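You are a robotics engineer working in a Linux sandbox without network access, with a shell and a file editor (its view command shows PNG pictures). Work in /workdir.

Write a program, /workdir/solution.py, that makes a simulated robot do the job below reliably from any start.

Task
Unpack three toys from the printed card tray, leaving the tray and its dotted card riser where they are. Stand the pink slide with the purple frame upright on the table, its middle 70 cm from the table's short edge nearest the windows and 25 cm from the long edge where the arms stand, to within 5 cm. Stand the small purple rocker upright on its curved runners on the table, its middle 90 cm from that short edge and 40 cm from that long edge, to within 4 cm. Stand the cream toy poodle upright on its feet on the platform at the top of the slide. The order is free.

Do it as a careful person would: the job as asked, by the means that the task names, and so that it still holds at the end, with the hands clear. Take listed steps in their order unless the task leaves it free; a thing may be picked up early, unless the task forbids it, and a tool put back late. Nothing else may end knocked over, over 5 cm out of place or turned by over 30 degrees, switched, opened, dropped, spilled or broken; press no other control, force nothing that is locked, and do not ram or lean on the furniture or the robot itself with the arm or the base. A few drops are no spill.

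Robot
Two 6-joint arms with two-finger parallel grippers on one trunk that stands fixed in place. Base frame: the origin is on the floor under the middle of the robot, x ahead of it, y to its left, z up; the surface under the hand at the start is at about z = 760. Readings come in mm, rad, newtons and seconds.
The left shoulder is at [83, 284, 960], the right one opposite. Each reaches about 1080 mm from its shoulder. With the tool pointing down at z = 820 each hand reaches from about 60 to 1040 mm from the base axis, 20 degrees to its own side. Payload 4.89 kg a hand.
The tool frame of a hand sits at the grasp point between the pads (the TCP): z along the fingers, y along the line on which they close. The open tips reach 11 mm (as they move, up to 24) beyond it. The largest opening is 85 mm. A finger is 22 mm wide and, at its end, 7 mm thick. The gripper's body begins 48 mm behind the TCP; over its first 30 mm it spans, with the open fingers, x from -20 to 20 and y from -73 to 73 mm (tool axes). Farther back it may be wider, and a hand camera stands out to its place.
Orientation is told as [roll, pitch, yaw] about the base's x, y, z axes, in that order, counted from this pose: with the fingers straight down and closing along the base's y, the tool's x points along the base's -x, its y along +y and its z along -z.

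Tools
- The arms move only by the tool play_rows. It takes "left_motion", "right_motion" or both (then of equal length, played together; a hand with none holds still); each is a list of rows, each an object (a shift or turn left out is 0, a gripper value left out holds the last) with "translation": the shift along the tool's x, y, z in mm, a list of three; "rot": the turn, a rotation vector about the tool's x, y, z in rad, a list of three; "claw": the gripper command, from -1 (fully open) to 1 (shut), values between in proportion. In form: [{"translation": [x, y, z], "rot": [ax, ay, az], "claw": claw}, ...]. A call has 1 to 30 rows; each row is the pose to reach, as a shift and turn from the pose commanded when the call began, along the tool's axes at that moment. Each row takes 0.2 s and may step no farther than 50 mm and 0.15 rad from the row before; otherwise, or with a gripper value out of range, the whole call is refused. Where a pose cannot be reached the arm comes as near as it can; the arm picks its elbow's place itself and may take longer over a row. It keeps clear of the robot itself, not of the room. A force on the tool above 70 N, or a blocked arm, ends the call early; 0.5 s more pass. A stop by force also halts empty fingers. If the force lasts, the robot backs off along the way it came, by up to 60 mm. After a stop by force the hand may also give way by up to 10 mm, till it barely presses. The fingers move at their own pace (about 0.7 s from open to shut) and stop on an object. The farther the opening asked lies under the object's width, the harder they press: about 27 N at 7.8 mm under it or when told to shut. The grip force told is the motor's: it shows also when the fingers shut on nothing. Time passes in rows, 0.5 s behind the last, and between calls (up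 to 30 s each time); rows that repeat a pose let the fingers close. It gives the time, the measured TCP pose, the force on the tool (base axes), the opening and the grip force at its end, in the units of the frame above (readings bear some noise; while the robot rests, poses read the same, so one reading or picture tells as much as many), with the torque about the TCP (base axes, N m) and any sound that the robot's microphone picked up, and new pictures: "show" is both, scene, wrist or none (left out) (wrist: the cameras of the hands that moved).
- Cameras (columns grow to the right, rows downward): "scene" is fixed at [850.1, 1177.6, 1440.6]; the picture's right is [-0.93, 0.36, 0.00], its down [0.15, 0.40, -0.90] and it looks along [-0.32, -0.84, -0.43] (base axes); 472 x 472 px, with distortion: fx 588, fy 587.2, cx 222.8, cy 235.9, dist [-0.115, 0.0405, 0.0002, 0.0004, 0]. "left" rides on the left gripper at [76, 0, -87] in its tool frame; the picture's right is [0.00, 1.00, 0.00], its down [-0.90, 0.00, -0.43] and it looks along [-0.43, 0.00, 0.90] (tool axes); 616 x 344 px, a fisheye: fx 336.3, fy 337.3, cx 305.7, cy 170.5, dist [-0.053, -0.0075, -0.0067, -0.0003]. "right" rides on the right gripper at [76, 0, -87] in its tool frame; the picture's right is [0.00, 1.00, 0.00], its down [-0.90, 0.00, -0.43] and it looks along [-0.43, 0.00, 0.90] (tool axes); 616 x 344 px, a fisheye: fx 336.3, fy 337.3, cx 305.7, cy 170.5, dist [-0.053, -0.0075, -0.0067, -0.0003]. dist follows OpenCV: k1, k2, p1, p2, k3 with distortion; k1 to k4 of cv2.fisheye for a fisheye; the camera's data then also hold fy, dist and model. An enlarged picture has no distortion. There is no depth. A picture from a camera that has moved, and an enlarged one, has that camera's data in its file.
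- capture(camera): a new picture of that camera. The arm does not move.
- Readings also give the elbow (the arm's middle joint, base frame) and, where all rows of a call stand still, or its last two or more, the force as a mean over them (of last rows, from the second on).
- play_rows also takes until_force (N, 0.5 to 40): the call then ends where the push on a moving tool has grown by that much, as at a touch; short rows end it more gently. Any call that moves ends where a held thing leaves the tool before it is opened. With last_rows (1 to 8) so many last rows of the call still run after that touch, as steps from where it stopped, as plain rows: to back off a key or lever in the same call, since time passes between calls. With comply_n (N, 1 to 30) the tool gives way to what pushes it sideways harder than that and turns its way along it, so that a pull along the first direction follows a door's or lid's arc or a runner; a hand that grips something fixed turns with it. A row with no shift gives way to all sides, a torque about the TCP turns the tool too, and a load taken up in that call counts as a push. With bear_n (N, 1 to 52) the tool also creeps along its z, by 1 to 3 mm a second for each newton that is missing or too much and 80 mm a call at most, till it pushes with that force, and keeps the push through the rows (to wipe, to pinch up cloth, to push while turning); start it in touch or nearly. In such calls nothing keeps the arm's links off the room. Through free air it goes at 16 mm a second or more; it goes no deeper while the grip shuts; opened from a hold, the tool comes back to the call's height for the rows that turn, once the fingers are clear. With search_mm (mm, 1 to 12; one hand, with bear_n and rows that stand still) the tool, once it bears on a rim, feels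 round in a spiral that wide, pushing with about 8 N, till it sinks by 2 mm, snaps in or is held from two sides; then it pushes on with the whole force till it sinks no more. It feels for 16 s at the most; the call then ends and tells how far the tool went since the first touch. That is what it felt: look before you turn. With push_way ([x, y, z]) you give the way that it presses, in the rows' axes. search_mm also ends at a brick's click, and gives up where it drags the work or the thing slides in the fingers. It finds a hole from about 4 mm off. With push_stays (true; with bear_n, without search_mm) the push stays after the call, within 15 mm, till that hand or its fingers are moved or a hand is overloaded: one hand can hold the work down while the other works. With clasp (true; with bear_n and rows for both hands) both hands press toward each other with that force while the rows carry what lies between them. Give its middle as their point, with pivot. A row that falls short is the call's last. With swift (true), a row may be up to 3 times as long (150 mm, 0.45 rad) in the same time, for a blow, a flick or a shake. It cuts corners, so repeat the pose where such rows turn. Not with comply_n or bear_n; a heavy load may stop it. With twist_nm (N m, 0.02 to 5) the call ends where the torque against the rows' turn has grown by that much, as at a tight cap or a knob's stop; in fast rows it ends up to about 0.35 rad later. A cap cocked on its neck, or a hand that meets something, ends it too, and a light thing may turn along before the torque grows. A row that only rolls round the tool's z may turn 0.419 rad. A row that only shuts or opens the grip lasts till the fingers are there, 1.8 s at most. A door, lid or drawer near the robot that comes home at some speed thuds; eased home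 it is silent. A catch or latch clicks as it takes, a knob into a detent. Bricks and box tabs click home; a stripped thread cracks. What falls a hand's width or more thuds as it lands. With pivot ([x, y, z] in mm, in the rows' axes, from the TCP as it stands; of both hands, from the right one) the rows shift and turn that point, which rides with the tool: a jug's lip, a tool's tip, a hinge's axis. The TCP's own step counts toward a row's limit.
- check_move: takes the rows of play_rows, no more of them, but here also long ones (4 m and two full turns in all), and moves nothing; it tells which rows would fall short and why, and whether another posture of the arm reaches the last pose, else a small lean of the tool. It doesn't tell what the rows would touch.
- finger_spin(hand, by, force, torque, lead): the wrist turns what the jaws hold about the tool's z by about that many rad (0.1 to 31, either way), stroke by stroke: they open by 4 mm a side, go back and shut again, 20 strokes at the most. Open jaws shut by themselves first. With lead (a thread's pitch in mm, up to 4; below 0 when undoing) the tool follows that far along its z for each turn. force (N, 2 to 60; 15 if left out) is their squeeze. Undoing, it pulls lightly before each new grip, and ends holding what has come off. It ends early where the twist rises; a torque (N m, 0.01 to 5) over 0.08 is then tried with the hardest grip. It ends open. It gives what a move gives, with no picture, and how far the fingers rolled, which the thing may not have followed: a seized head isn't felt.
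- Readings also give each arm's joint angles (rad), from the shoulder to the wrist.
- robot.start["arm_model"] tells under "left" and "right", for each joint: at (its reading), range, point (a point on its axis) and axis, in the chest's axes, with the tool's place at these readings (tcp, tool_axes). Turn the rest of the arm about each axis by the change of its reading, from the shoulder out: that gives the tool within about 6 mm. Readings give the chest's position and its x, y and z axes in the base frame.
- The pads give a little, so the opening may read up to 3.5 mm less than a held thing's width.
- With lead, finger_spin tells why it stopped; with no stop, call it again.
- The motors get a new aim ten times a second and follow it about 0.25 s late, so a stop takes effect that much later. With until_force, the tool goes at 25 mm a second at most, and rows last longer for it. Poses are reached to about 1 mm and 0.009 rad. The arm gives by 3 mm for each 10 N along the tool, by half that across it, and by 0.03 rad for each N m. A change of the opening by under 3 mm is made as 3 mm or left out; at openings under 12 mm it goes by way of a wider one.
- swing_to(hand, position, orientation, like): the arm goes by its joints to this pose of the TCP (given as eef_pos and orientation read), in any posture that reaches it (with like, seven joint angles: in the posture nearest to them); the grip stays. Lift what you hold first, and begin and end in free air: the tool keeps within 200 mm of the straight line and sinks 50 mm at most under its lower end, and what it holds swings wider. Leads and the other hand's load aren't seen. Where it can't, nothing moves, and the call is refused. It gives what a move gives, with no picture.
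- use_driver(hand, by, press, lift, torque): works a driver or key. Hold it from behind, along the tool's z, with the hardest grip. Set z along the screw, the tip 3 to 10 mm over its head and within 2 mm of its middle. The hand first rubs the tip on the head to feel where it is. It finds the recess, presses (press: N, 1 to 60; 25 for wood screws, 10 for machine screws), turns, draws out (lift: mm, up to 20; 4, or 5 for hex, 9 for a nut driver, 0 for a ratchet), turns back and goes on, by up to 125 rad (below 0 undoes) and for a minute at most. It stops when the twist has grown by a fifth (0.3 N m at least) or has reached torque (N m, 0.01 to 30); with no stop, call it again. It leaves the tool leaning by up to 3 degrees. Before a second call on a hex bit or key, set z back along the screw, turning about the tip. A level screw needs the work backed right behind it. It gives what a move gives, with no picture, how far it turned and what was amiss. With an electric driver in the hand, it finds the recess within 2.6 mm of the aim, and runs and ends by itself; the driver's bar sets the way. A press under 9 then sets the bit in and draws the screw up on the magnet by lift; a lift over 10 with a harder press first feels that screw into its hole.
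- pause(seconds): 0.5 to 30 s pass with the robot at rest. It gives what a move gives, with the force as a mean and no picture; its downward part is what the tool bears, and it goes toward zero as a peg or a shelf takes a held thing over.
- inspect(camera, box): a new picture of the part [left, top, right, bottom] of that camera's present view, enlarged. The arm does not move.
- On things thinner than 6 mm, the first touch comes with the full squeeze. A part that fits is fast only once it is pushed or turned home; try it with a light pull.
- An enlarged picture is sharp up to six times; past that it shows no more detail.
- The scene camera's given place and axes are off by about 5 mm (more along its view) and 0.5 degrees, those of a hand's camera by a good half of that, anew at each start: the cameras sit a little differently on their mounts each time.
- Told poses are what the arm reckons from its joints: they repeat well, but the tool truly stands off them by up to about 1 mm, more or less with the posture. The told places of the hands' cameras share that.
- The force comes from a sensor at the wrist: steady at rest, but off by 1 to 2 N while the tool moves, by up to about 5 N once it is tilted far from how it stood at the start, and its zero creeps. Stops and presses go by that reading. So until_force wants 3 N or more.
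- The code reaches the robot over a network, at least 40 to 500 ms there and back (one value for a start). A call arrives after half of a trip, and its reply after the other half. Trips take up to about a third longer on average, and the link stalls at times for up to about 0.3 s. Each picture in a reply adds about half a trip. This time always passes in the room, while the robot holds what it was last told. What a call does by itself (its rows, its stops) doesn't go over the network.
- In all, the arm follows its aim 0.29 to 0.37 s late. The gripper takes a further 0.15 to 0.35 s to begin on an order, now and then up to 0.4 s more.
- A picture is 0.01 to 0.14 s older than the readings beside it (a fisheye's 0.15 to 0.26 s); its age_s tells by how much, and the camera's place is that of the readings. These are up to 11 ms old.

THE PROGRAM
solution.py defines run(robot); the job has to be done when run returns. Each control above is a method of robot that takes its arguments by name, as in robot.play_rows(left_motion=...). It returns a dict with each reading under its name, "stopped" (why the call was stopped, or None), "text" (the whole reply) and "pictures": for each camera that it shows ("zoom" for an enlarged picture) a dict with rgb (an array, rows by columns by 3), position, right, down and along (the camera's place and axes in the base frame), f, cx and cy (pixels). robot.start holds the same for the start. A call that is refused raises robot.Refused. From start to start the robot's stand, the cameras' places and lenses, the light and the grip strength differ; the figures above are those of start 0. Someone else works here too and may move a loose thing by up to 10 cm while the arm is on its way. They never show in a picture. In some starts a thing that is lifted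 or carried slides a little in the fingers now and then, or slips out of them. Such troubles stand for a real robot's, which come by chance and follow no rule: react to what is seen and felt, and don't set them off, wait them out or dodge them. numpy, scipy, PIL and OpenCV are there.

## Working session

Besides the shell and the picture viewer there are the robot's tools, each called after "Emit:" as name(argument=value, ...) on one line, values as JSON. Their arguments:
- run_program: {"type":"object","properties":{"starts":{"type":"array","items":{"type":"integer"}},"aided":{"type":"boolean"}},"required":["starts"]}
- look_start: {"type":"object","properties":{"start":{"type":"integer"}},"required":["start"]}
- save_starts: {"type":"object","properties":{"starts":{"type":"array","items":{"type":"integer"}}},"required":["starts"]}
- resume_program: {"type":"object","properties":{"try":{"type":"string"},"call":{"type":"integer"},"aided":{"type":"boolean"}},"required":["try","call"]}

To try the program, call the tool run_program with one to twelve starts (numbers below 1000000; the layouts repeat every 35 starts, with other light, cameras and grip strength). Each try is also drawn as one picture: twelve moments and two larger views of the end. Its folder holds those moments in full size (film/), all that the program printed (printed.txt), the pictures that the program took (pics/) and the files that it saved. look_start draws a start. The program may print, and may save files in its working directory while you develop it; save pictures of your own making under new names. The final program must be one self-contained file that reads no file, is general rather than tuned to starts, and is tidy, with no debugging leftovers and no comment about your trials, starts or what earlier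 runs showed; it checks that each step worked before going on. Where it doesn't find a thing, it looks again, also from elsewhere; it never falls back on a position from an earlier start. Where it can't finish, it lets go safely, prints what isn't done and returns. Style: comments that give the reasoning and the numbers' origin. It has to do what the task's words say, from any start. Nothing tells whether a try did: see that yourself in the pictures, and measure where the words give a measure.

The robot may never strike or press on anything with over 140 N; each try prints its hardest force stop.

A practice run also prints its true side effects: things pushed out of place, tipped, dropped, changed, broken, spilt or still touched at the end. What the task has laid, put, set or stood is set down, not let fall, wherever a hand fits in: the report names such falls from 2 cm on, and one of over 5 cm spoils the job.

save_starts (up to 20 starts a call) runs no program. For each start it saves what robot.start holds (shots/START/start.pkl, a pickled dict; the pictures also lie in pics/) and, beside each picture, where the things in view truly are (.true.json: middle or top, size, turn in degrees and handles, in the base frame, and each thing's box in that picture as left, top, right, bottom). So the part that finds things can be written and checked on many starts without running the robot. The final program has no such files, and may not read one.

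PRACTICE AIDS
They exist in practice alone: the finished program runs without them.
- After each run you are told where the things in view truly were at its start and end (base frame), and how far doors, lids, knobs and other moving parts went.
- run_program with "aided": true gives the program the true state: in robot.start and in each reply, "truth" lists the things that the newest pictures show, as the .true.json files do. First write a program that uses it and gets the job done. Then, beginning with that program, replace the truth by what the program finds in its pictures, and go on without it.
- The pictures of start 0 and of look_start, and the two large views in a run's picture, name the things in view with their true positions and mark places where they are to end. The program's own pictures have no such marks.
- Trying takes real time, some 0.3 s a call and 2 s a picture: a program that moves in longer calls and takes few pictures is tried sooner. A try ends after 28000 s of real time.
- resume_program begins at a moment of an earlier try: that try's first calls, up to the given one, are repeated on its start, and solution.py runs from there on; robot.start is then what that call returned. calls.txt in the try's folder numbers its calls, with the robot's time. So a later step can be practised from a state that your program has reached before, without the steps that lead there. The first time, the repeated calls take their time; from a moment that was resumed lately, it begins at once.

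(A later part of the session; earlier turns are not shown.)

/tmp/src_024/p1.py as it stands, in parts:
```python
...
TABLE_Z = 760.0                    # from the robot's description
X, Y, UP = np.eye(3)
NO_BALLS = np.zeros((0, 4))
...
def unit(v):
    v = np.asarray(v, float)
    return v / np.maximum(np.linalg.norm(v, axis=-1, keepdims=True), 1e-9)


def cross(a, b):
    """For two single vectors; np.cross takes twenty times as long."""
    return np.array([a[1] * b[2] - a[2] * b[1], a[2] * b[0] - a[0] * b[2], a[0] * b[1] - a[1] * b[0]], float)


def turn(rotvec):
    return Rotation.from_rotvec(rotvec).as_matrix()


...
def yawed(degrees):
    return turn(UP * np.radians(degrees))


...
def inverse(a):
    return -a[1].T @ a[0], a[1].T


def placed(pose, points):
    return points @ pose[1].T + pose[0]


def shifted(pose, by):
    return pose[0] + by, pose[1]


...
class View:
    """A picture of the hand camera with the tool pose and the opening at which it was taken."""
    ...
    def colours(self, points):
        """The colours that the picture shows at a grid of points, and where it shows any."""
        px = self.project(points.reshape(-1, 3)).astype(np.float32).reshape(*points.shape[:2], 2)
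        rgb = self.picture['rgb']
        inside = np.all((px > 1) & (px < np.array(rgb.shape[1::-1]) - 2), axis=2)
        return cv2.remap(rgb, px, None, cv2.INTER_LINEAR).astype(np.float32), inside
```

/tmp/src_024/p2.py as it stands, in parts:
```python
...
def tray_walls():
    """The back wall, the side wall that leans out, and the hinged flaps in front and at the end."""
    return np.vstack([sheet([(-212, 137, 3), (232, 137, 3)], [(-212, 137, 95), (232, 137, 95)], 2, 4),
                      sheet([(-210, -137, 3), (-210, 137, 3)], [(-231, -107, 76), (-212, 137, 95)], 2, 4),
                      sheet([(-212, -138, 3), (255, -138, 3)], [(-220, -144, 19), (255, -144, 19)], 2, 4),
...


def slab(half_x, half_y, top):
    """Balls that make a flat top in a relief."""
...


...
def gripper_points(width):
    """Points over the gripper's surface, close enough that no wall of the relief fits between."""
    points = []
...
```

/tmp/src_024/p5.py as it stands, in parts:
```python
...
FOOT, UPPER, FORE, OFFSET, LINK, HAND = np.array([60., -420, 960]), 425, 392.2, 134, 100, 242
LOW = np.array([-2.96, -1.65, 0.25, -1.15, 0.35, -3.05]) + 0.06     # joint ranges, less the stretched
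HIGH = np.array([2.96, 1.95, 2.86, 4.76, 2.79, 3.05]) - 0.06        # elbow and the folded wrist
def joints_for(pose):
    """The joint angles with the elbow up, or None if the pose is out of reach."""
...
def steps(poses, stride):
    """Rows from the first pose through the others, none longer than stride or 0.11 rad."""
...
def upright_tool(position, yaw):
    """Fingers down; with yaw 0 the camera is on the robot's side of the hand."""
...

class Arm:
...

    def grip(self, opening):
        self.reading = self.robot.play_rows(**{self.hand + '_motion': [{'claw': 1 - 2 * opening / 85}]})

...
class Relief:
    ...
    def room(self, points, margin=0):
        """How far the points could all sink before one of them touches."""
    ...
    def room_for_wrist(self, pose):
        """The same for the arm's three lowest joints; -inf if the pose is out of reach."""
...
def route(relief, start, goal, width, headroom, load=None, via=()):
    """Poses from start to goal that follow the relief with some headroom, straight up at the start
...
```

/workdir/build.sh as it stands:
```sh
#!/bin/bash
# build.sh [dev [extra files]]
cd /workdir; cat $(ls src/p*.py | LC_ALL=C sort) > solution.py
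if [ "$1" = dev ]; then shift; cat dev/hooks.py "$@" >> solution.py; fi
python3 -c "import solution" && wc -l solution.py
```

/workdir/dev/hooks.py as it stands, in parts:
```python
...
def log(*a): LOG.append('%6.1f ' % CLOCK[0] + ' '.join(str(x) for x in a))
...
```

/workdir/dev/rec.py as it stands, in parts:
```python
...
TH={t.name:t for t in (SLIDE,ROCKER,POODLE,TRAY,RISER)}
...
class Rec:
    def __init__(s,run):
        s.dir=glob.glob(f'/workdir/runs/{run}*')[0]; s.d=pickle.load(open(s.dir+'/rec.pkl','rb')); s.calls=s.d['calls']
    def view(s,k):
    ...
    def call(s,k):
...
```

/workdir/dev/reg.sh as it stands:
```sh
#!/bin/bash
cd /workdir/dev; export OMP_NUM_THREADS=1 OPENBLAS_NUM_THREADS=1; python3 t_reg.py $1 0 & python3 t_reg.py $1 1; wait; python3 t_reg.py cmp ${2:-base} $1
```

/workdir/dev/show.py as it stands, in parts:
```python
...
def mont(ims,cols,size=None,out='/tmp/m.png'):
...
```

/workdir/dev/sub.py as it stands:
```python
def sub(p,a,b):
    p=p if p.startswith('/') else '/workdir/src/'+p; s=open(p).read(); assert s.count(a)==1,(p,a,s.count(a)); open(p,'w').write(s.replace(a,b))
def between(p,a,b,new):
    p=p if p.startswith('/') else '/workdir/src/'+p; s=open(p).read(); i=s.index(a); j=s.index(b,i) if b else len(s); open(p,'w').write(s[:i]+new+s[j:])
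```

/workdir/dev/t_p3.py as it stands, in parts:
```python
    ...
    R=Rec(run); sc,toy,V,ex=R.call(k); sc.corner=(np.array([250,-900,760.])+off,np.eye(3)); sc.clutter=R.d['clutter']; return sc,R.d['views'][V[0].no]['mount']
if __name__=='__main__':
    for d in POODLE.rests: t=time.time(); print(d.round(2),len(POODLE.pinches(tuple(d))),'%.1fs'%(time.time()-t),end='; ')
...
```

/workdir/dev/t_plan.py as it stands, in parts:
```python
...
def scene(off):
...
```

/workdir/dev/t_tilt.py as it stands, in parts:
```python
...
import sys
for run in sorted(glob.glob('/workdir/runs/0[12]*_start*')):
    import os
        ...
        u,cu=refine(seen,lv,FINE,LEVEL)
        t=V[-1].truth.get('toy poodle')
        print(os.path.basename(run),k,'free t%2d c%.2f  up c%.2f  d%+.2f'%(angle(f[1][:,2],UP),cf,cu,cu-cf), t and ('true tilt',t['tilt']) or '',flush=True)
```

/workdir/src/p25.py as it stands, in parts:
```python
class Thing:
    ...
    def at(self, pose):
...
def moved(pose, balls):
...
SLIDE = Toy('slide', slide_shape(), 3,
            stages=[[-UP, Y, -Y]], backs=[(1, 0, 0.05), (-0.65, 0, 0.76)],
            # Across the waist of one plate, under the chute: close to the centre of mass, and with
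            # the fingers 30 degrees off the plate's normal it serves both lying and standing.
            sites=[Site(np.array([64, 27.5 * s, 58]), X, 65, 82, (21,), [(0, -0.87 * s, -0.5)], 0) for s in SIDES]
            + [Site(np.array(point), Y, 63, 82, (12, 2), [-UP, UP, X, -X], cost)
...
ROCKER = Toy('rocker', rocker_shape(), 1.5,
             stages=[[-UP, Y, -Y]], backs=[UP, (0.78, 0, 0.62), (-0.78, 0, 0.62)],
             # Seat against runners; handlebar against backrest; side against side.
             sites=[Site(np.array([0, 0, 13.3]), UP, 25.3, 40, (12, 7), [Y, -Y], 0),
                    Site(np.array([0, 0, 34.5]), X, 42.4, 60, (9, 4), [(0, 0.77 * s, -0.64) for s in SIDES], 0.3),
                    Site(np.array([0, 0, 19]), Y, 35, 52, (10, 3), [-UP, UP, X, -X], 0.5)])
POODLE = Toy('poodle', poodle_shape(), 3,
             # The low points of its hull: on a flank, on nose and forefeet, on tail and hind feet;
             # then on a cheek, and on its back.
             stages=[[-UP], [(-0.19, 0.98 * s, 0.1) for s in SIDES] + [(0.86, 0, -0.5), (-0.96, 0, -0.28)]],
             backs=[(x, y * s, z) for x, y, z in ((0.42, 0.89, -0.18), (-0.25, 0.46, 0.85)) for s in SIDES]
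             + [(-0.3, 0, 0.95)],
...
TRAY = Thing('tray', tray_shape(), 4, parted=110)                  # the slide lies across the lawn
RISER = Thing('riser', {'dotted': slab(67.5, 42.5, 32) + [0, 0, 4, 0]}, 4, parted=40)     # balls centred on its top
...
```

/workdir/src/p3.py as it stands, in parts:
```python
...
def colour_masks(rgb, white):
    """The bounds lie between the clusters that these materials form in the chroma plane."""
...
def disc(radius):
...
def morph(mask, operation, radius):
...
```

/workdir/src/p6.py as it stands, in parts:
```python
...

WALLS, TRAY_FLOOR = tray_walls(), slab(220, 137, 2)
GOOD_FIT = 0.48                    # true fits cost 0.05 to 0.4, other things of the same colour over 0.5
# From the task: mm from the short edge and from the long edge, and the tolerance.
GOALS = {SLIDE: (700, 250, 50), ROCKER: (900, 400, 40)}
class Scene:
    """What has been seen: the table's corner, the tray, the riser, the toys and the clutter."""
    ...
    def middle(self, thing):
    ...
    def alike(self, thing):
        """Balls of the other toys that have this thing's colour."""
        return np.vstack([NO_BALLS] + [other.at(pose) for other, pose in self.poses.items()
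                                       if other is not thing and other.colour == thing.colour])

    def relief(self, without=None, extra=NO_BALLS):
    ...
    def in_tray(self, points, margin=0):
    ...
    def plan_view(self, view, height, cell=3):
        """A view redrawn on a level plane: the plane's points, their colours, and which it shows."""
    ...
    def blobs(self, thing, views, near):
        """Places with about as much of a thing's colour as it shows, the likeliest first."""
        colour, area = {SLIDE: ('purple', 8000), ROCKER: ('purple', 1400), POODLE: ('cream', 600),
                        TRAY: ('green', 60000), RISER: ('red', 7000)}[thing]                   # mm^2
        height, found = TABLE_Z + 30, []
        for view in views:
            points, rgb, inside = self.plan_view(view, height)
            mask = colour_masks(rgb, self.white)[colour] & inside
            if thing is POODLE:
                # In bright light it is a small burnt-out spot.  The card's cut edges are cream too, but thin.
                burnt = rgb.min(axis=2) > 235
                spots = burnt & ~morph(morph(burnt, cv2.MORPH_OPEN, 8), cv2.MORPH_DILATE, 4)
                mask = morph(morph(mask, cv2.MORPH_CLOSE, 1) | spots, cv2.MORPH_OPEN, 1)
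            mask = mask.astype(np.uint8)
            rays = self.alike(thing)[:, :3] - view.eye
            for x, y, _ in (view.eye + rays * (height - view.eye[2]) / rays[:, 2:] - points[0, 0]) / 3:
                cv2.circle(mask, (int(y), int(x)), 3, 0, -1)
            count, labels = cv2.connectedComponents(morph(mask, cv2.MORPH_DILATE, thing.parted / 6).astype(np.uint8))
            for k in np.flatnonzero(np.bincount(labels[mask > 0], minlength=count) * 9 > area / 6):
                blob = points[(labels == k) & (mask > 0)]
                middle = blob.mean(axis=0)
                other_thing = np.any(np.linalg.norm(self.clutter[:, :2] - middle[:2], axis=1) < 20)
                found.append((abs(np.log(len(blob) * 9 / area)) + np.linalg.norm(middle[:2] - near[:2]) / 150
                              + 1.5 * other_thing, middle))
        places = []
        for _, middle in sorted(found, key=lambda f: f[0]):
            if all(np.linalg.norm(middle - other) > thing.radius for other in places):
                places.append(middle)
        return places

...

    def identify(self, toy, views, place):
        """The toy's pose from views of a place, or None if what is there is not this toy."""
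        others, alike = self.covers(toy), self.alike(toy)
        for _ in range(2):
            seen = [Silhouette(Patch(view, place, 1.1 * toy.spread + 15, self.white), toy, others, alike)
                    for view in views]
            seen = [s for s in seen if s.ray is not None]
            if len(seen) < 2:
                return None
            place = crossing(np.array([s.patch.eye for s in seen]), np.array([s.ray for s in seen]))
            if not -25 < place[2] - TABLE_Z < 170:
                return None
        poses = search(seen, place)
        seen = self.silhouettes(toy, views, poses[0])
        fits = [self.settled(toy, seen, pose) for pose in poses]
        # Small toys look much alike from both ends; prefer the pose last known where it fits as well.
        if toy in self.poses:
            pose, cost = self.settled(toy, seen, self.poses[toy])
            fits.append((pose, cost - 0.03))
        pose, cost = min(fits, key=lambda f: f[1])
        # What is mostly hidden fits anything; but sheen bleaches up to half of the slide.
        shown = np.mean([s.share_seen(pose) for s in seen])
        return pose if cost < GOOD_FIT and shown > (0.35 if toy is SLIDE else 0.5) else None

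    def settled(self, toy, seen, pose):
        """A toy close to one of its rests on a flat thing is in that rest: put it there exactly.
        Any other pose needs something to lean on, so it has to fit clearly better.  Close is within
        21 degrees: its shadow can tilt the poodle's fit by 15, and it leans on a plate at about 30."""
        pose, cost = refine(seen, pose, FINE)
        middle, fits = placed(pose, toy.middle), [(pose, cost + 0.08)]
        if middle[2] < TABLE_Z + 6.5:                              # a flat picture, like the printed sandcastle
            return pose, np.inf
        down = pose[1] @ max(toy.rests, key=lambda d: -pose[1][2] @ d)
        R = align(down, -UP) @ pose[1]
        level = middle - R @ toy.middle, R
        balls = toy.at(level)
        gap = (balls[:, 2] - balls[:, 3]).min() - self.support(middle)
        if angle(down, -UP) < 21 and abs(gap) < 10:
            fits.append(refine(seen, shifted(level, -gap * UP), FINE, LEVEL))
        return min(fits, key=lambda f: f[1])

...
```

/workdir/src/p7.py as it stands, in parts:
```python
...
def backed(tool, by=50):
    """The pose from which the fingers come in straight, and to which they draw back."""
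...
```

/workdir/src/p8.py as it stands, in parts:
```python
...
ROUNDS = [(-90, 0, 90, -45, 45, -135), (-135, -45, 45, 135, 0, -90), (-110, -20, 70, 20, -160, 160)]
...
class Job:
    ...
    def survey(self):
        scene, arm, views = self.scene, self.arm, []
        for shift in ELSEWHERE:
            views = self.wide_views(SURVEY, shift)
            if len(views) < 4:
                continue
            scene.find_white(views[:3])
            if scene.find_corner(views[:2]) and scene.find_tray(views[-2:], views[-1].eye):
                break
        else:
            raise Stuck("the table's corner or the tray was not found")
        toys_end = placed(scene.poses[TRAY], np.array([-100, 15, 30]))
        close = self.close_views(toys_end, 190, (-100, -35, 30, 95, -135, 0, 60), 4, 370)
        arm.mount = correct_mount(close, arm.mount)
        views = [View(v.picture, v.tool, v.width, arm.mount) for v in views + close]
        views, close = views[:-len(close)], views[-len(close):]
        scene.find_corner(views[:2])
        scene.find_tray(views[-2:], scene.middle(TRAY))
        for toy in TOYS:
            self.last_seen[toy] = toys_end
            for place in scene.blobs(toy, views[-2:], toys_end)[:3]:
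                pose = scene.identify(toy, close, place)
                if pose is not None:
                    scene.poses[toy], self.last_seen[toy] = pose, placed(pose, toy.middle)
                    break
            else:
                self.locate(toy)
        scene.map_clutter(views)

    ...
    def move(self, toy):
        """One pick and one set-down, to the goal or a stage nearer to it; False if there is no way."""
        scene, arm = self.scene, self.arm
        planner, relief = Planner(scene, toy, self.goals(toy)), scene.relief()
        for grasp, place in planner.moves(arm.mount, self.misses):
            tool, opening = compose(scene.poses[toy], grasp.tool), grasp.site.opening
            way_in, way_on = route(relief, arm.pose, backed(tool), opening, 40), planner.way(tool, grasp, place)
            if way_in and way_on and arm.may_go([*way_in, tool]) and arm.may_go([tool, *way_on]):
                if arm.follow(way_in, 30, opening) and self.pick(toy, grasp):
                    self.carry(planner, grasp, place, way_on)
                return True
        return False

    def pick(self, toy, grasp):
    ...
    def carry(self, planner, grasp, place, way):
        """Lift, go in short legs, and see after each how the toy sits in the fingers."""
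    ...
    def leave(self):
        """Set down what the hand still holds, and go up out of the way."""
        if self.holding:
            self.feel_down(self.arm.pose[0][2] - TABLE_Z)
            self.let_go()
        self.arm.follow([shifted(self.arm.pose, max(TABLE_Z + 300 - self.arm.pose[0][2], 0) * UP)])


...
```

View /tmp/m.png

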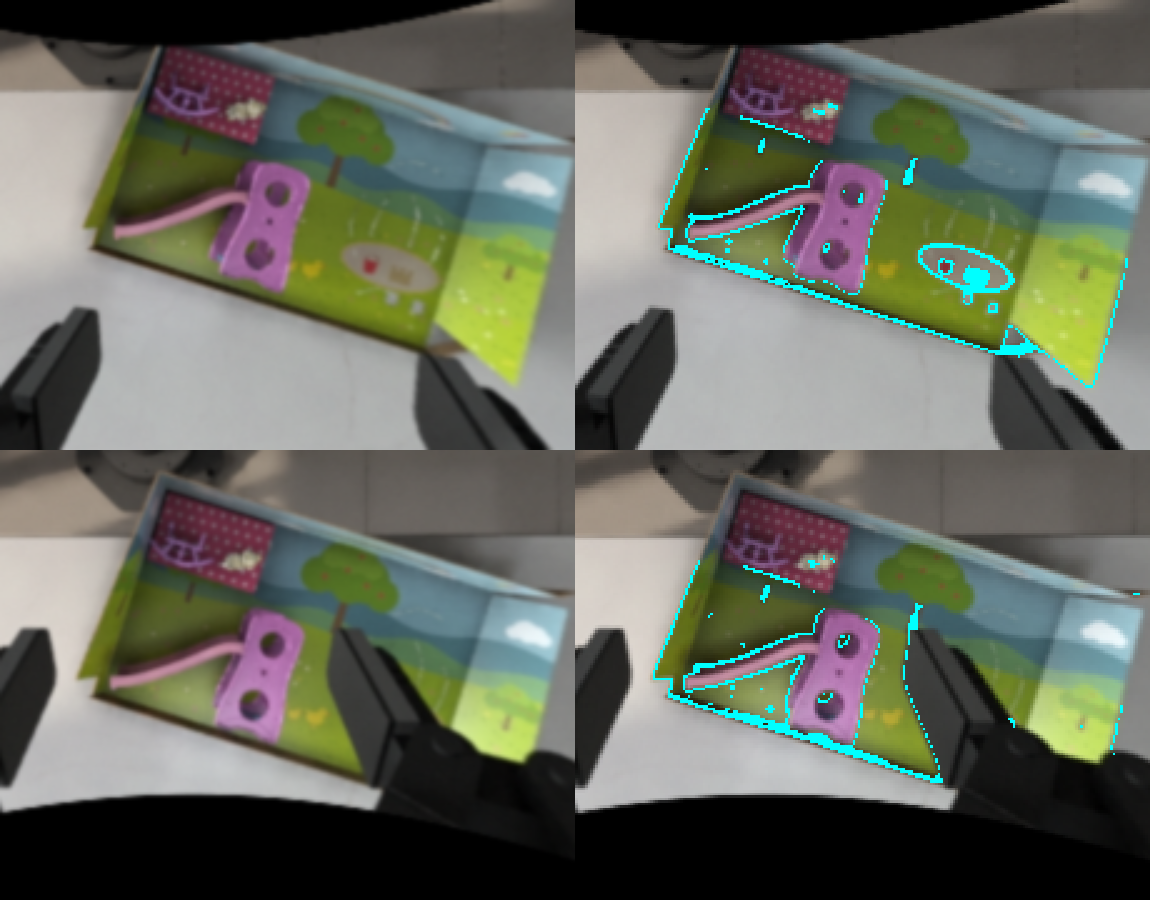

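```bash
cd /workdir/dev && cat lib.py | head -30; cat > /tmp/b.py <<'EOF'
import sys; sys.path.insert(0,'/workdir/dev')
from rec import *
np.set_printoptions(precision=2,suppress=True,linewidth=200)
R=Rec('024_start311')
sc,toy,V,ex=R.call(29); sc.clutter=R.d['clutter']
v=R.view(len(R.d['views'])-1)
tool=(np.array([756.7,-9.3,807.3]),v.tool[1]); start=backed(tool)
print('q place',joints_for(tool),'backed',joints_for(start))
for up in range(0,120,10): print(up,joints_for(shifted(start,up*UP)))
goal=upright_tool((682.4,1.6,995),0)
for h in (50,40,30,20,15,5,0): print(h,len(route(sc.relief(),start,goal,85,h)),len(route(sc.relief(),start,goal,60,h)))
print(LOW,HIGH)
EOF
python3 /tmp/b.py
```

```text
import sys,glob,os; sys.path.insert(0,'/workdir/dev')
from show import mont,FILES,load
for f in sorted(glob.glob('/workdir/src/p*.py')): exec(compile(open(f).read(),f,'exec'))
np.set_printoptions(precision=2,suppress=True,linewidth=170)
def told(p):
    return compose(inverse(p['tcp']),(p['position'],np.stack([p['right'],p['down'],p['along']],1)))
q place [0.17 1.21 0.59 1.21 0.9  0.75] backed [0.14 1.28 0.36 1.02 0.92 0.71]
0 [0.14 1.28 0.36 1.02 0.92 0.71]
10 [0.14 1.28 0.34 1.   0.92 0.71]
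20 [0.14 1.28 0.32 0.98 0.92 0.71]
30 None
40 None
50 None
60 None
70 None
80 None
90 None
100 None
110 None
50 0 0
40 0 0
30 0 0
20 0 0
15 0 0
5 0 0
0 0 0
[-2.9  -1.59  0.31 -1.09  0.41 -2.99] [2.9  1.89 2.8  4.7  2.73 2.99]
```

```bash
cd /workdir/dev; cat data.py; ls ../shots | wc -l; cat > t_blob.py <<'EOF'
"""rank of the true poodle among blobs(), over recorded wide views"""
from rec import *
import sys, pickle
def cases():
    out=[]
    for run in sorted(glob.glob('/workdir/runs/0[12]*_start*')):
        if not os.path.exists(run+'/rec.pkl'): continue
        R=Rec(os.path.basename(run)); name=os.path.basename(run)
        ks=[k for k,c in enumerate(R.calls) if c['kind']=='identify' and c['toy']=='poodle']
        if not ks or len(R.d['views'])<9: continue
        c=R.calls[ks[0]]
        if 'riser' not in c['poses'] or 'rocker' not in c['poses']: continue
        sc,toy,V,ex=R.call(ks[0]); mount=R.d['views'][-1]['mount']
        W=[R.view(k) for k in range(9)]; W=[View(v.picture,v.tool,v.width,mount) for v in W]
        tray=sc.poses[TRAY]; true=sc.poses[RISER][0]+[22,33.5,0]; near=placed(tray,np.array([-100,15,30]))
        out.append((name+' survey',c['poses'],sc.white,W[3:5],true,near,NO_BALLS)); out.append((name+' close',c['poses'],sc.white,W[5:7],true,near,NO_BALLS))
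        # later wide views: those between two poodle identifies, judged by the next successful place
        vs=R.d['views']
        for a,b in zip(ks,ks[1:]):
            ca,cb=R.calls[a],R.calls[b]
            if b!=a+1 or None in ca['views']+cb['views'] or not ca['views'] or not cb['views']: continue
            wide=[k for k in range(ca['views'][-1]+1,cb['views'][0]) if vs[k]['picture'].get('model')=='fisheye']
            if len(wide)<2: continue
            nxt=[R.calls[k] for k in range(b,len(R.calls)) if R.calls[k]['kind']=='confirm' and R.calls[k]['toy']=='poodle']
            t=vs[wide[0]]['truth'].get('toy poodle')
            true=np.array(t['centre'],float) if t else placed(nxt[0]['poses']['poodle'],POODLE.middle) if nxt else None
            if true is None: continue
            out.append(('%s @%d'%(name,b),cb['poses'],sc.white,[R.view(k) for k in wide[:2]],true,ca['extra'][0],R.d['clutter']))
    return out
if __name__=='__main__':
    res={}
    for name,poses,white,V,true,near,cl in cases():
        sc=Scene(); sc.white=white; sc.poses={TH[n]:p for n,p in poses.items() if n!='poodle'}; sc.clutter=cl
        P=sc.blobs(POODLE,V,near); d=[np.linalg.norm((p-true)[:2]) for p in P]
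        r=next((i for i,x in enumerate(d) if x<35),99)
        res.setdefault(name.split()[1][0] if '@' in name else name.split()[1],[]).append((r,name.replace('_start',':').replace(' survey','').replace(' close',''),len(P)))
    for k,v in res.items():
        print(k,len(v),'first',sum(r==0 for r,_,_ in v),'mean candidates %.1f'%np.mean([n for _,_,n in v]),[(n,r) for r,n,_ in v if r])
EOF
time python3 t_blob.py
```

```text
import pickle,cv2,glob
def load(f):
    off,v=pickle.load(open(f,'rb')); D={}
    for n,p in v:
        p['rgb']=cv2.imdecode(p['rgb'],1); D[n]=p
    return off,D
75
survey 40 first 36 mean candidates 22.5 [('015:20', 99), ('016:23', 2), ('017:26', 2), ('024:309', 99)]
close 40 first 38 mean candidates 14.3 [('015:20', 99), ('018:101', 1)]
@ 25 first 15 mean candidates 26.6 [('018:101 @87', 3), ('021:210 @41', 2), ('021:210 @71', 99), ('021:210 @74', 3), ('021:29 @36', 7), ('021:29 @39', 99), ('021:29 @42', 99), ('021:29 @51', 3), ('021:29 @57', 99), ('021:29 @60', 3)]
real	0m16.111s
user	0m25.198s
sys	0m1.287s
```

```bash
cd /workdir/dev && cat > /tmp/c.py <<'EOF'
import sys; sys.path.insert(0,'/workdir/dev')
from t_blob import *
ims=[]
for name,poses,white,V,true,near,cl in cases():
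    sc=Scene(); sc.white=white; sc.poses={TH[n]:p for n,p in poses.items() if n!='poodle'}; sc.clutter=cl
    if '@' not in name and not any(s in name for s in ('309','start23','start26','101')): continue
    points,rgb,inside=sc.plan_view(V[0],790)
    i,j=((true[:2]-[100,-1000])/3).astype(int)
    im=np.clip(rgb,0,255).astype(np.uint8)[max(i-25,0):i+25,j-25:j+25]
    im=cv2.resize(im,(150,150),interpolation=cv2.INTER_CUBIC)
    P=sc.blobs(POODLE,V,near); r=next((i for i,p in enumerate(P) if np.linalg.norm((p-true)[:2])<35),99)
    cv2.putText(im,name.replace('_start',':')[:15],(2,12),0,.42,(0,0,255),1); cv2.putText(im,'r%d'%r,(2,145),0,.5,(0,0,255),1); ims.append(im)
mont(ims,8,150)
EOF
python3 /tmp/c.py
```

```text
(no output)
```

View /tmp/m.png

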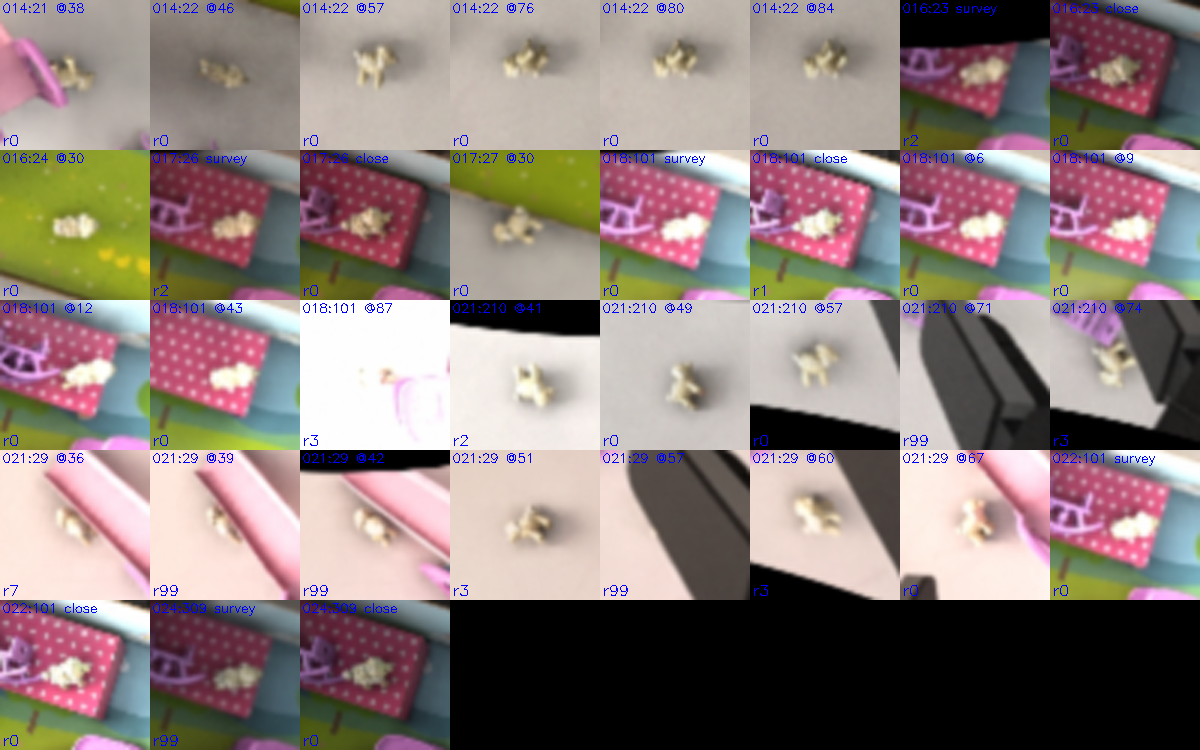

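```bash
cd /workdir/dev && python3 - <<'EOF'
from sub import *
sub('p6.py', """            mask = colour_masks(rgb, self.white)[colour] & inside
            if thing is POODLE:
                # In bright light it is a small burnt-out spot.  The card's cut edges are cream too, but thin.
                burnt = rgb.min(axis=2) > 235
                spots = burnt & ~morph(morph(burnt, cv2.MORPH_OPEN, 8), cv2.MORPH_DILATE, 4)
                mask = morph(morph(mask, cv2.MORPH_CLOSE, 1) | spots, cv2.MORPH_OPEN, 1)
""", """            masks = colour_masks(rgb, self.white)
            mask = masks[colour] & inside
            if thing is POODLE:
                # In blue shade or in bright light it is only pale: a small spot that stands out from the print.
                shade = np.log(rgb.sum(axis=2) + 30)
                spots = masks['pale'] & inside & (cv2.morphologyEx(shade, cv2.MORPH_TOPHAT, disc(7)) > 0.25)
                mask = morph(morph(mask, cv2.MORPH_CLOSE, 1) | spots, cv2.MORPH_OPEN, 1)
""")
sub('p6.py', """                found.append((abs(np.log(len(blob) * 9 / area)) + np.linalg.norm(middle[:2] - near[:2]) / 150
                              + 1.5 * other_thing, middle))
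""", """                too_long = max(np.linalg.norm(blob - middle, axis=1).max() / thing.spread - 1, 0)     # like a cut edge
                found.append((abs(np.log(len(blob) * 9 / area)) + np.linalg.norm(middle[:2] - near[:2]) / 150
                              + 1.5 * other_thing + too_long, middle))
""")
EOF
python3 t_blob.py; python3 - <<'EOF'
import sys; sys.path.insert(0,'/workdir/dev')
from rec import *
R=Rec('024_start309'); sc,toy,V,ex=R.call(37)
print(placed(inverse(sc.poses[TRAY]),np.array([587,398,767.])), POODLE.spread, ROCKER.spread, SLIDE.spread, TRAY.spread)
# rectified tray floor round the sandpit
a,b=np.meshgrid(np.arange(60,240,0.4),np.arange(30,-120,-0.4))
pts=placed(sc.poses[TRAY],np.dstack([a,b,0*a+2]))
im=np.clip(V[1].colours(pts)[0],0,255).astype(np.uint8); im2=np.clip(R.view(3).colours(pts)[0],0,255).astype(np.uint8)
for I in (im,im2):
    cv2.ellipse(I,(int((155-60)/.4),int((30+50)/.4)),(int(70/.4),int(32/.4)),0,0,360,(255,0,0),1)
cv2.imwrite('/tmp/m.png',np.hstack([im,im2])[...,::-1])
EOF
```

```text
survey 40 first 37 mean candidates 45.5 [('014:20', 1), ('015:20', 99), ('022:101', 1)]
close 40 first 35 mean candidates 30.4 [('015:20', 99), ('016:23', 1), ('017:28', 1), ('018:105', 1), ('024:312', 1)]
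@ 25 first 15 mean candidates 44.5 [('018:101 @12', 1), ('018:101 @87', 2), ('021:210 @71', 7), ('021:210 @74', 3), ('021:29 @36', 7), ('021:29 @39', 31), ('021:29 @42', 99), ('021:29 @51', 2), ('021:29 @57', 99), ('021:29 @60', 10)]
[173.82 -59.23   7.  ] 28.43461643759543 43.65131763064277 191.477442393618 346.8178344471584
```

View /tmp/m.png

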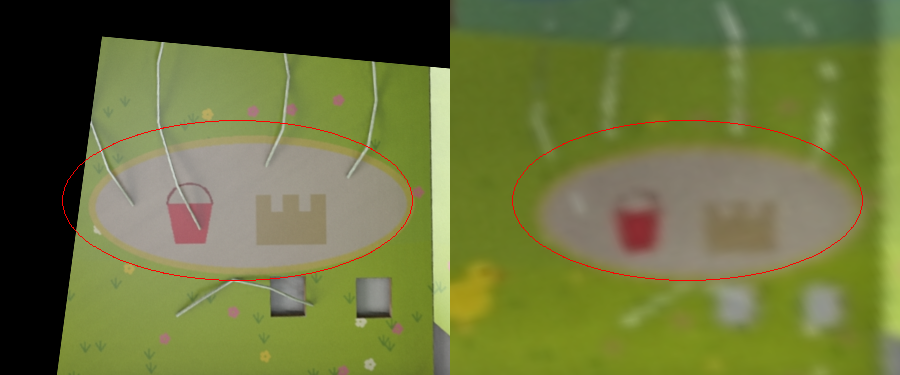

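```bash
cd /workdir/dev && python3 - <<'EOF'
from sub import *
sub('p6.py', """WALLS, TRAY_FLOOR = tray_walls(), slab(220, 137, 2)
""", """WALLS, TRAY_FLOOR = tray_walls(), slab(220, 137, 2)
SANDCASTLE = slab(22, 18, 6) + [176, -58, 0, 0]                    # printed on the tray, in the poodle's size and colour
""")
sub('p6.py', """        \"\"\"Balls of the other toys that have this thing's colour.\"\"\"
        return np.vstack([NO_BALLS] + [other.at(pose) for other, pose in self.poses.items()
                                       if other is not thing and other.colour == thing.colour])
""", """        \"\"\"Balls of what else is known to have this thing's colour.\"\"\"
        if thing is POODLE:
            return moved(self.poses[TRAY], SANDCASTLE)
        return np.vstack([NO_BALLS] + [other.at(pose) for other, pose in self.poses.items()
                                       if other is not thing and other.colour == thing.colour])
""")
sub('p6.py', """        if middle[2] < TABLE_Z + 6.5:                              # a flat picture, like the printed sandcastle
""", """        if middle[2] < TABLE_Z + 6.5:                              # only a flat picture
""")
sub('p6.py', """                # In blue shade or in bright light it is only pale: a small spot that stands out from the print.
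                shade = np.log(rgb.sum(axis=2) + 30)
                spots = masks['pale'] & inside & (cv2.morphologyEx(shade, cv2.MORPH_TOPHAT, disc(7)) > 0.25)
                mask = morph(morph(mask, cv2.MORPH_CLOSE, 1) | spots, cv2.MORPH_OPEN, 1)
""", """                # In the blue wall's shade, or burnt out, it is only pale: a small spot brighter than its ground.
                pale = masks['pale'] & inside & (self.in_tray(points) | (rgb.min(axis=2) > 235))
                spots = cv2.morphologyEx(np.log(rgb.sum(axis=2) + 30), cv2.MORPH_TOPHAT, disc(7)) > 0.25
                mask = morph(morph(mask, cv2.MORPH_CLOSE, 1) | pale & spots, cv2.MORPH_OPEN, 1)
""")
sub('p8.py', """            for place in scene.blobs(toy, views[-2:], toys_end)[:3]:
""", """            for place in scene.blobs(toy, views[-2:] + close[:2], toys_end)[:6]:
""")
sub('p5.py', """    def grip(self, opening):
""", """    def rise(self):
        \"\"\"Straight up till the hand is over the tallest toy.  A stretched arm cannot do that, but it
        can always swing up about its shoulder, which out there is nearly the same.\"\"\"
        poses = [self.pose]
        while poses[-1][0][2] < TABLE_Z + 230:
            p, R = poses[-1]
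            swing = turn(unit(cross(p - FOOT, UP)) * 0.025)
            straight = p + 20 * UP, R
            poses.append((FOOT + swing @ (p - FOOT), swing @ R) if joints_for(straight) is None else straight)
        self.follow(poses[2::2])

    def grip(self, opening):
""")
sub('p8.py', """                    self.carry(planner, grasp, place, way_on)
                return True
""", """                    self.carry(planner, grasp, place, way_on)
                arm.rise()
                return True
""")
sub('p8.py', """        self.arm.follow([shifted(self.arm.pose, max(TABLE_Z + 300 - self.arm.pose[0][2], 0) * UP)])
""", """        self.arm.rise()
""")
EOF
sed -i "s/true,ca\['extra'\]\[0\],R.d/true,true+[50,-40,0],R.d/; s/W\[5:7\],true/W[3:7],true/" t_blob.py; python3 t_blob.py
cat > /tmp/b.py <<'EOF'
import sys; sys.path.insert(0,'/workdir/dev')
from rec import *
R=Rec('024_start311')
sc,toy,V,ex=R.call(29); sc.clutter=R.d['clutter']; relief=sc.relief(); mount=R.d['views'][-1]['mount']
class A(Arm):
    def __init__(s,p): s.p=p; s.path=[]
    pose=property(lambda s:s.p)
    def follow(s,poses,**k): s.path=poses; s.p=poses[-1] if poses else s.p
rng=np.random.default_rng(0); n=0; bad=Counter(); drift=[]
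while n<600:
    p=np.array([rng.uniform(250,950),rng.uniform(-600,350),rng.uniform(790,900)])
    Rm=turn(yawed(rng.uniform(0,360))@X*np.radians(rng.uniform(0,62)))@upright_tool(p,rng.uniform(-180,180))[1]
    q=joints_for((p,Rm))
    if q is None or relief.room(placed((p,Rm),gripper_points(60)),2)<1 or relief.room_for_wrist((p,Rm))<1: continue
    if n%2 and q[2]>0.6: continue
    n+=1
    goals=[(p*[1,1,0]+[0,0,783]-Rg@(mount[0]+330*mount[1][:,2]),Rg) for Rg in (upright_tool(p,y)[1] for y in ROUNDS[0])]+[upright_tool((550,-100,1140),0)]
    before=any(route(relief,(p,Rm),g,85,50) for g in goals)
    a=A((p,Rm)); a.rise()
    after=any(route(relief,a.pose,g,85,50) for g in goals)
    clear=min([relief.room(placed(x,gripper_points(60))) for x in steps([(p,Rm)]+a.path,5)])>0
    bad['before',before]+=1; bad['after',after]+=1; bad['clear',clear]+=1; drift.append(np.linalg.norm((a.pose[0]-p)[:2]))
    if not after: print(p,q,joints_for(a.pose))
print(bad,max(drift))
EOF
python3 /tmp/b.py
```

```text
survey 40 first 36 mean candidates 26.8 [('014:20', 1), ('015:20', 99), ('022:101', 1), ('023:302', 1)]
close 40 first 34 mean candidates 36.3 [('015:20', 99), ('017:28', 1), ('018:105', 1), ('022:101', 1), ('023:302', 1), ('024:312', 1)]
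@ 25 first 18 mean candidates 24.3 [('018:101 @12', 1), ('018:101 @87', 1), ('021:210 @71', 99), ('021:29 @36', 2), ('021:29 @39', 99), ('021:29 @42', 99), ('021:29 @57', 99)]
[ 934.12 -121.13  851.3 ] [ 0.16  1.14  0.6   1.9   1.47 -0.85] [ 0.16  1.13  0.31  1.6   1.47 -0.85]
[848.46 -11.13 795.06] [0.39 1.31 0.34 1.58 1.8  1.86] [0.39 1.12 0.31 1.54 1.78 1.86]
[ 947.77 -222.98  874.11] [-0.11  1.2   0.5   1.57  0.84  0.38] [-0.12  1.13  0.33  1.37  0.82  0.38]
[ 887.38 -103.69  847.55] [ 0.22  1.16  0.52  1.66  1.59 -2.51] [ 0.22  1.11  0.31  1.45  1.58 -2.51]
[830.03 106.   829.76] [ 0.48  1.24  0.44  1.82  1.67 -0.82] [ 0.48  1.1   0.32  1.68  1.65 -0.82]
[860.3 138.5 884.1] [ 0.57  1.27  0.4   2.07  1.97 -0.34] [ 0.57  1.2   0.33  1.98  1.97 -0.34]
[787.43 270.53 806.12] [0.6  1.3  0.53 2.32 1.45 1.83] [0.6  1.21 0.31 2.01 1.45 1.83]
[ 864.05 -141.22  884.38] [-0.06  1.16  0.59  1.2   0.64 -1.4 ] [-0.06  1.14  0.33  0.92  0.64 -1.4 ]
[835.92 -22.89 792.77] [ 0.54  1.35  0.49  1.68  2.51 -1.56] [ 0.54  1.18  0.32  1.4   2.51 -1.56]
[583.77 284.28 810.98] [1.   1.36 0.42 1.62 2.5  0.39] [1.   1.21 0.32 1.44 2.5  0.4 ]
[795.59 274.18 895.04] [0.55 1.23 0.48 2.23 1.27 0.06] [0.55 1.21 0.32 2.04 1.27 0.06]
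[949.05  92.13 877.69] [ 0.47  1.34  0.43  2.51  1.93 -1.85] [ 0.47  1.25  0.32  2.33  1.93 -1.85]
[ 923.37 -104.62  883.48] [ 0.15  1.2   0.37  1.62  1.36 -0.72] [ 0.15  1.13  0.31  1.57  1.35 -0.72]
[879.71  65.57 809.87] [0.55 1.39 0.38 2.05 2.24 0.2 ] [0.55 1.22 0.31 1.92 2.24 0.2 ]
[883.23  15.15 831.3 ] [ 0.17  1.28  0.44  1.67  0.85 -1.94] [ 0.16  1.15  0.31  1.49  0.82 -1.95]
[422.59 323.87 856.89] [0.73 1.24 0.45 1.02 0.74 0.04] [0.73 1.16 0.32 0.84 0.72 0.01]
[567.32 332.39 808.67] [ 0.61  1.32  0.47  1.49  0.66 -0.01] [ 0.61  1.2   0.31  1.25  0.64 -0.03]
[ 940.33 -117.72  899.63] [0.31 1.17 0.51 1.93 2.07 1.81] [0.31 1.17 0.32 1.73 2.07 1.81]
[768.88 253.07 832.43] [0.58 1.29 0.39 1.97 1.42 2.19] [0.58 1.17 0.32 1.88 1.4  2.19]
[839.16 259.71 878.43] [0.5  1.32 0.39 2.32 1.18 0.19] [0.49 1.26 0.31 2.2  1.17 0.2 ]
[502.03 338.38 841.1 ] [ 0.65  1.25  0.53  1.31  0.61 -1.4 ] [ 0.65  1.15  0.32  1.03  0.6  -1.42]
[640.54 348.75 804.42] [0.69 1.3  0.43 1.93 1.21 2.69] [0.69 1.16 0.32 1.76 1.18 2.7 ]
Counter({('clear', np.True_): 600, ('after', True): 578, ('before', True): 577, ('before', False): 23, ('after', False): 22}) 14.611283324584207
```

```bash
cd /workdir/dev && python3 - <<'EOF'
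from sub import *
between('p5.py', "    def rise(self):", "    def grip(self, opening):", '''    def rise(self):
        """Straight up till the hand is well over the tallest toy.  A stretched arm swings up about its
        shoulder instead, which out there is nearly the same, and then draws in to bend its elbow."""
        poses = [self.pose]
        while poses[-1][0][2] < TABLE_Z + 220:
            p, R = poses[-1]
            straight, swing = (p + 30 * UP, R), turn(unit(cross(p - FOOT, UP)) * 0.035)
            poses.append((FOOT + swing @ (p - FOOT), swing @ R) if joints_for(straight) is None else straight)
        q = joints_for(poses[-1])
        if q is None or q[2] < 0.8:
            poses.append(shifted(poses[-1], 80 * unit((FOOT - poses[-1][0]) * [1, 1, 0])))
        self.follow(poses[1:])

''')
EOF
python3 /tmp/b.py
```

```text
Counter({('after', True): 600, ('clear', np.True_): 600, ('before', True): 577, ('before', False): 23}) 81.30558435826035
```

```bash
cd /workdir; for s in 306 310; do grep -A9 -B1 "CHANGED" runs/024_start$s/log.txt | grep -v grip | cut -c1-120; done; python3 dev/ov.py 024_start306:22,23,24,25 024_start309:29,30,31,32 024_start310:22,23,24,25
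```

```text
 267.8 PICK rocker site 1 w42.4 y [10.  0.  0.] z [ 0.  8. -6.] x [-0.  6.  8.] c0.7 True
 269.1   in_hand @23 CHANGED w 42.9 [708  10 785] y20 t70
 269.1   replan [747   1 782] y-30 t0
 271.5    #148 stop: stopped in row 5 (right hand): the held thing left the tool; F [-1.6, 0.8, 0.0] at [706.2, 25.3, 83
 293.2  identify @24 rocker 3 c0.10 [711  36 778] y21 t89
 326.0  identify @25 slide 3 c0.15 [ 597 -197  829] y-46 t0
 338.0  confirm @26 rocker c0.14 [712  40 778] y28 t89
 344.2 PICK rocker site 1 w42.4 y [10.  0.  0.] z [ 0.  8. -6.] x [-0.  6.  8.] c0.7 True
 345.4   in_hand @27 same w 42.4 [711  37 797] y21 t90
 256.8   in_hand @22 same w 42.8 [669  10 802] y70 t69
 259.4   in_hand @23 CHANGED w 42.8 [682   7 797] y52 t45
 259.4   replan [697   5 782] y15 t0
 262.2   in_hand @24 same w 42.8 [688   4 803] y34 t25
 264.8   in_hand @25 same w 42.8 [697   5 799] y15 t0
 269.6    #154 stop: stopped in row 18 (right hand): the force on the tool change F [0.0, 4.6, -1.6] at [701.2, -11.6, 8
 269.6 SET rocker True [697   5 777] y15 t0
 292.9  identify @26 rocker 3 c0.09 [699   3 782] y16 t0
 318.8  identify @27 poodle 3 c0.09 [328 187 811] y100 t0
 328.7  confirm @28 poodle c0.07 [327 187 811] y99 t0
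```

View /tmp/m.png

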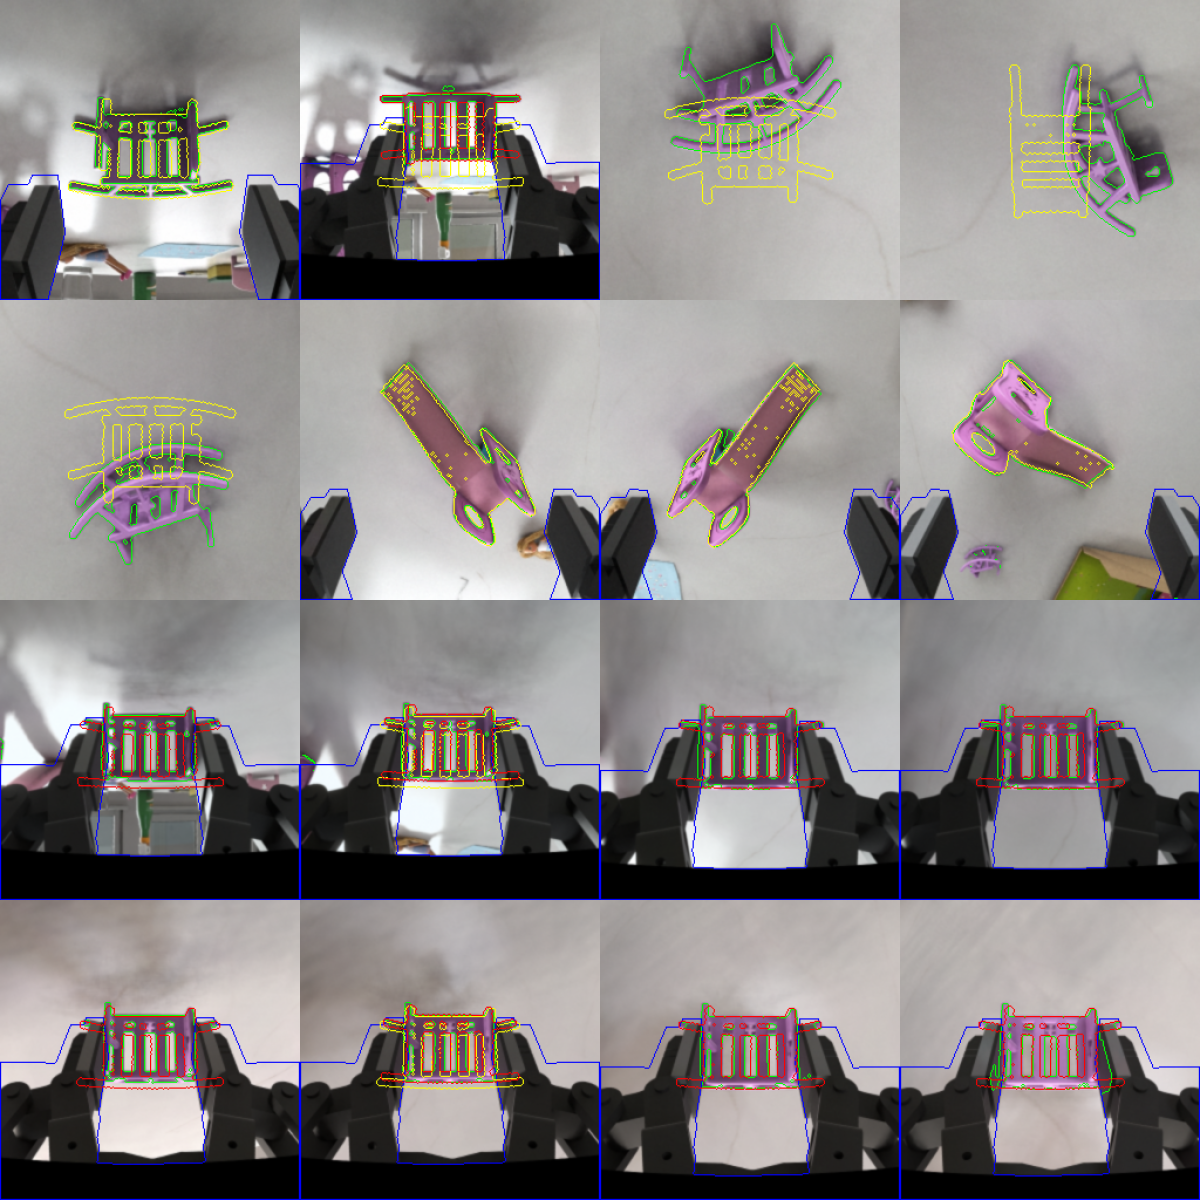

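```bash
cd /workdir && ./build.sh dev && dev/reg.sh s25 g21 2>&1 | tail -8; cat > /tmp/a.py <<'EOF'
import sys; sys.path.insert(0,'/workdir/dev')
from rec import *
R=Rec('024_start309')
for k in (8,37,40,50):
    sc,toy,V,ex=R.call(k); print(k, sc.identify(toy,V,ex[0]))
EOF
python3 /tmp/a.py; rm -rf /tmp/src_025; cp -r src /tmp/src_025
```

```text
1682 solution.py
A 298 found 240 101: 51 {'slide': np.float64(1.55), 'rocker': np.float64(1.07), 'poodle': np.float64(1.1)}
B 298 found 240 101: 51 {'slide': np.float64(1.55), 'rocker': np.float64(1.07), 'poodle': np.float64(1.1)}
8 None
37 None
40 None
50 None
```

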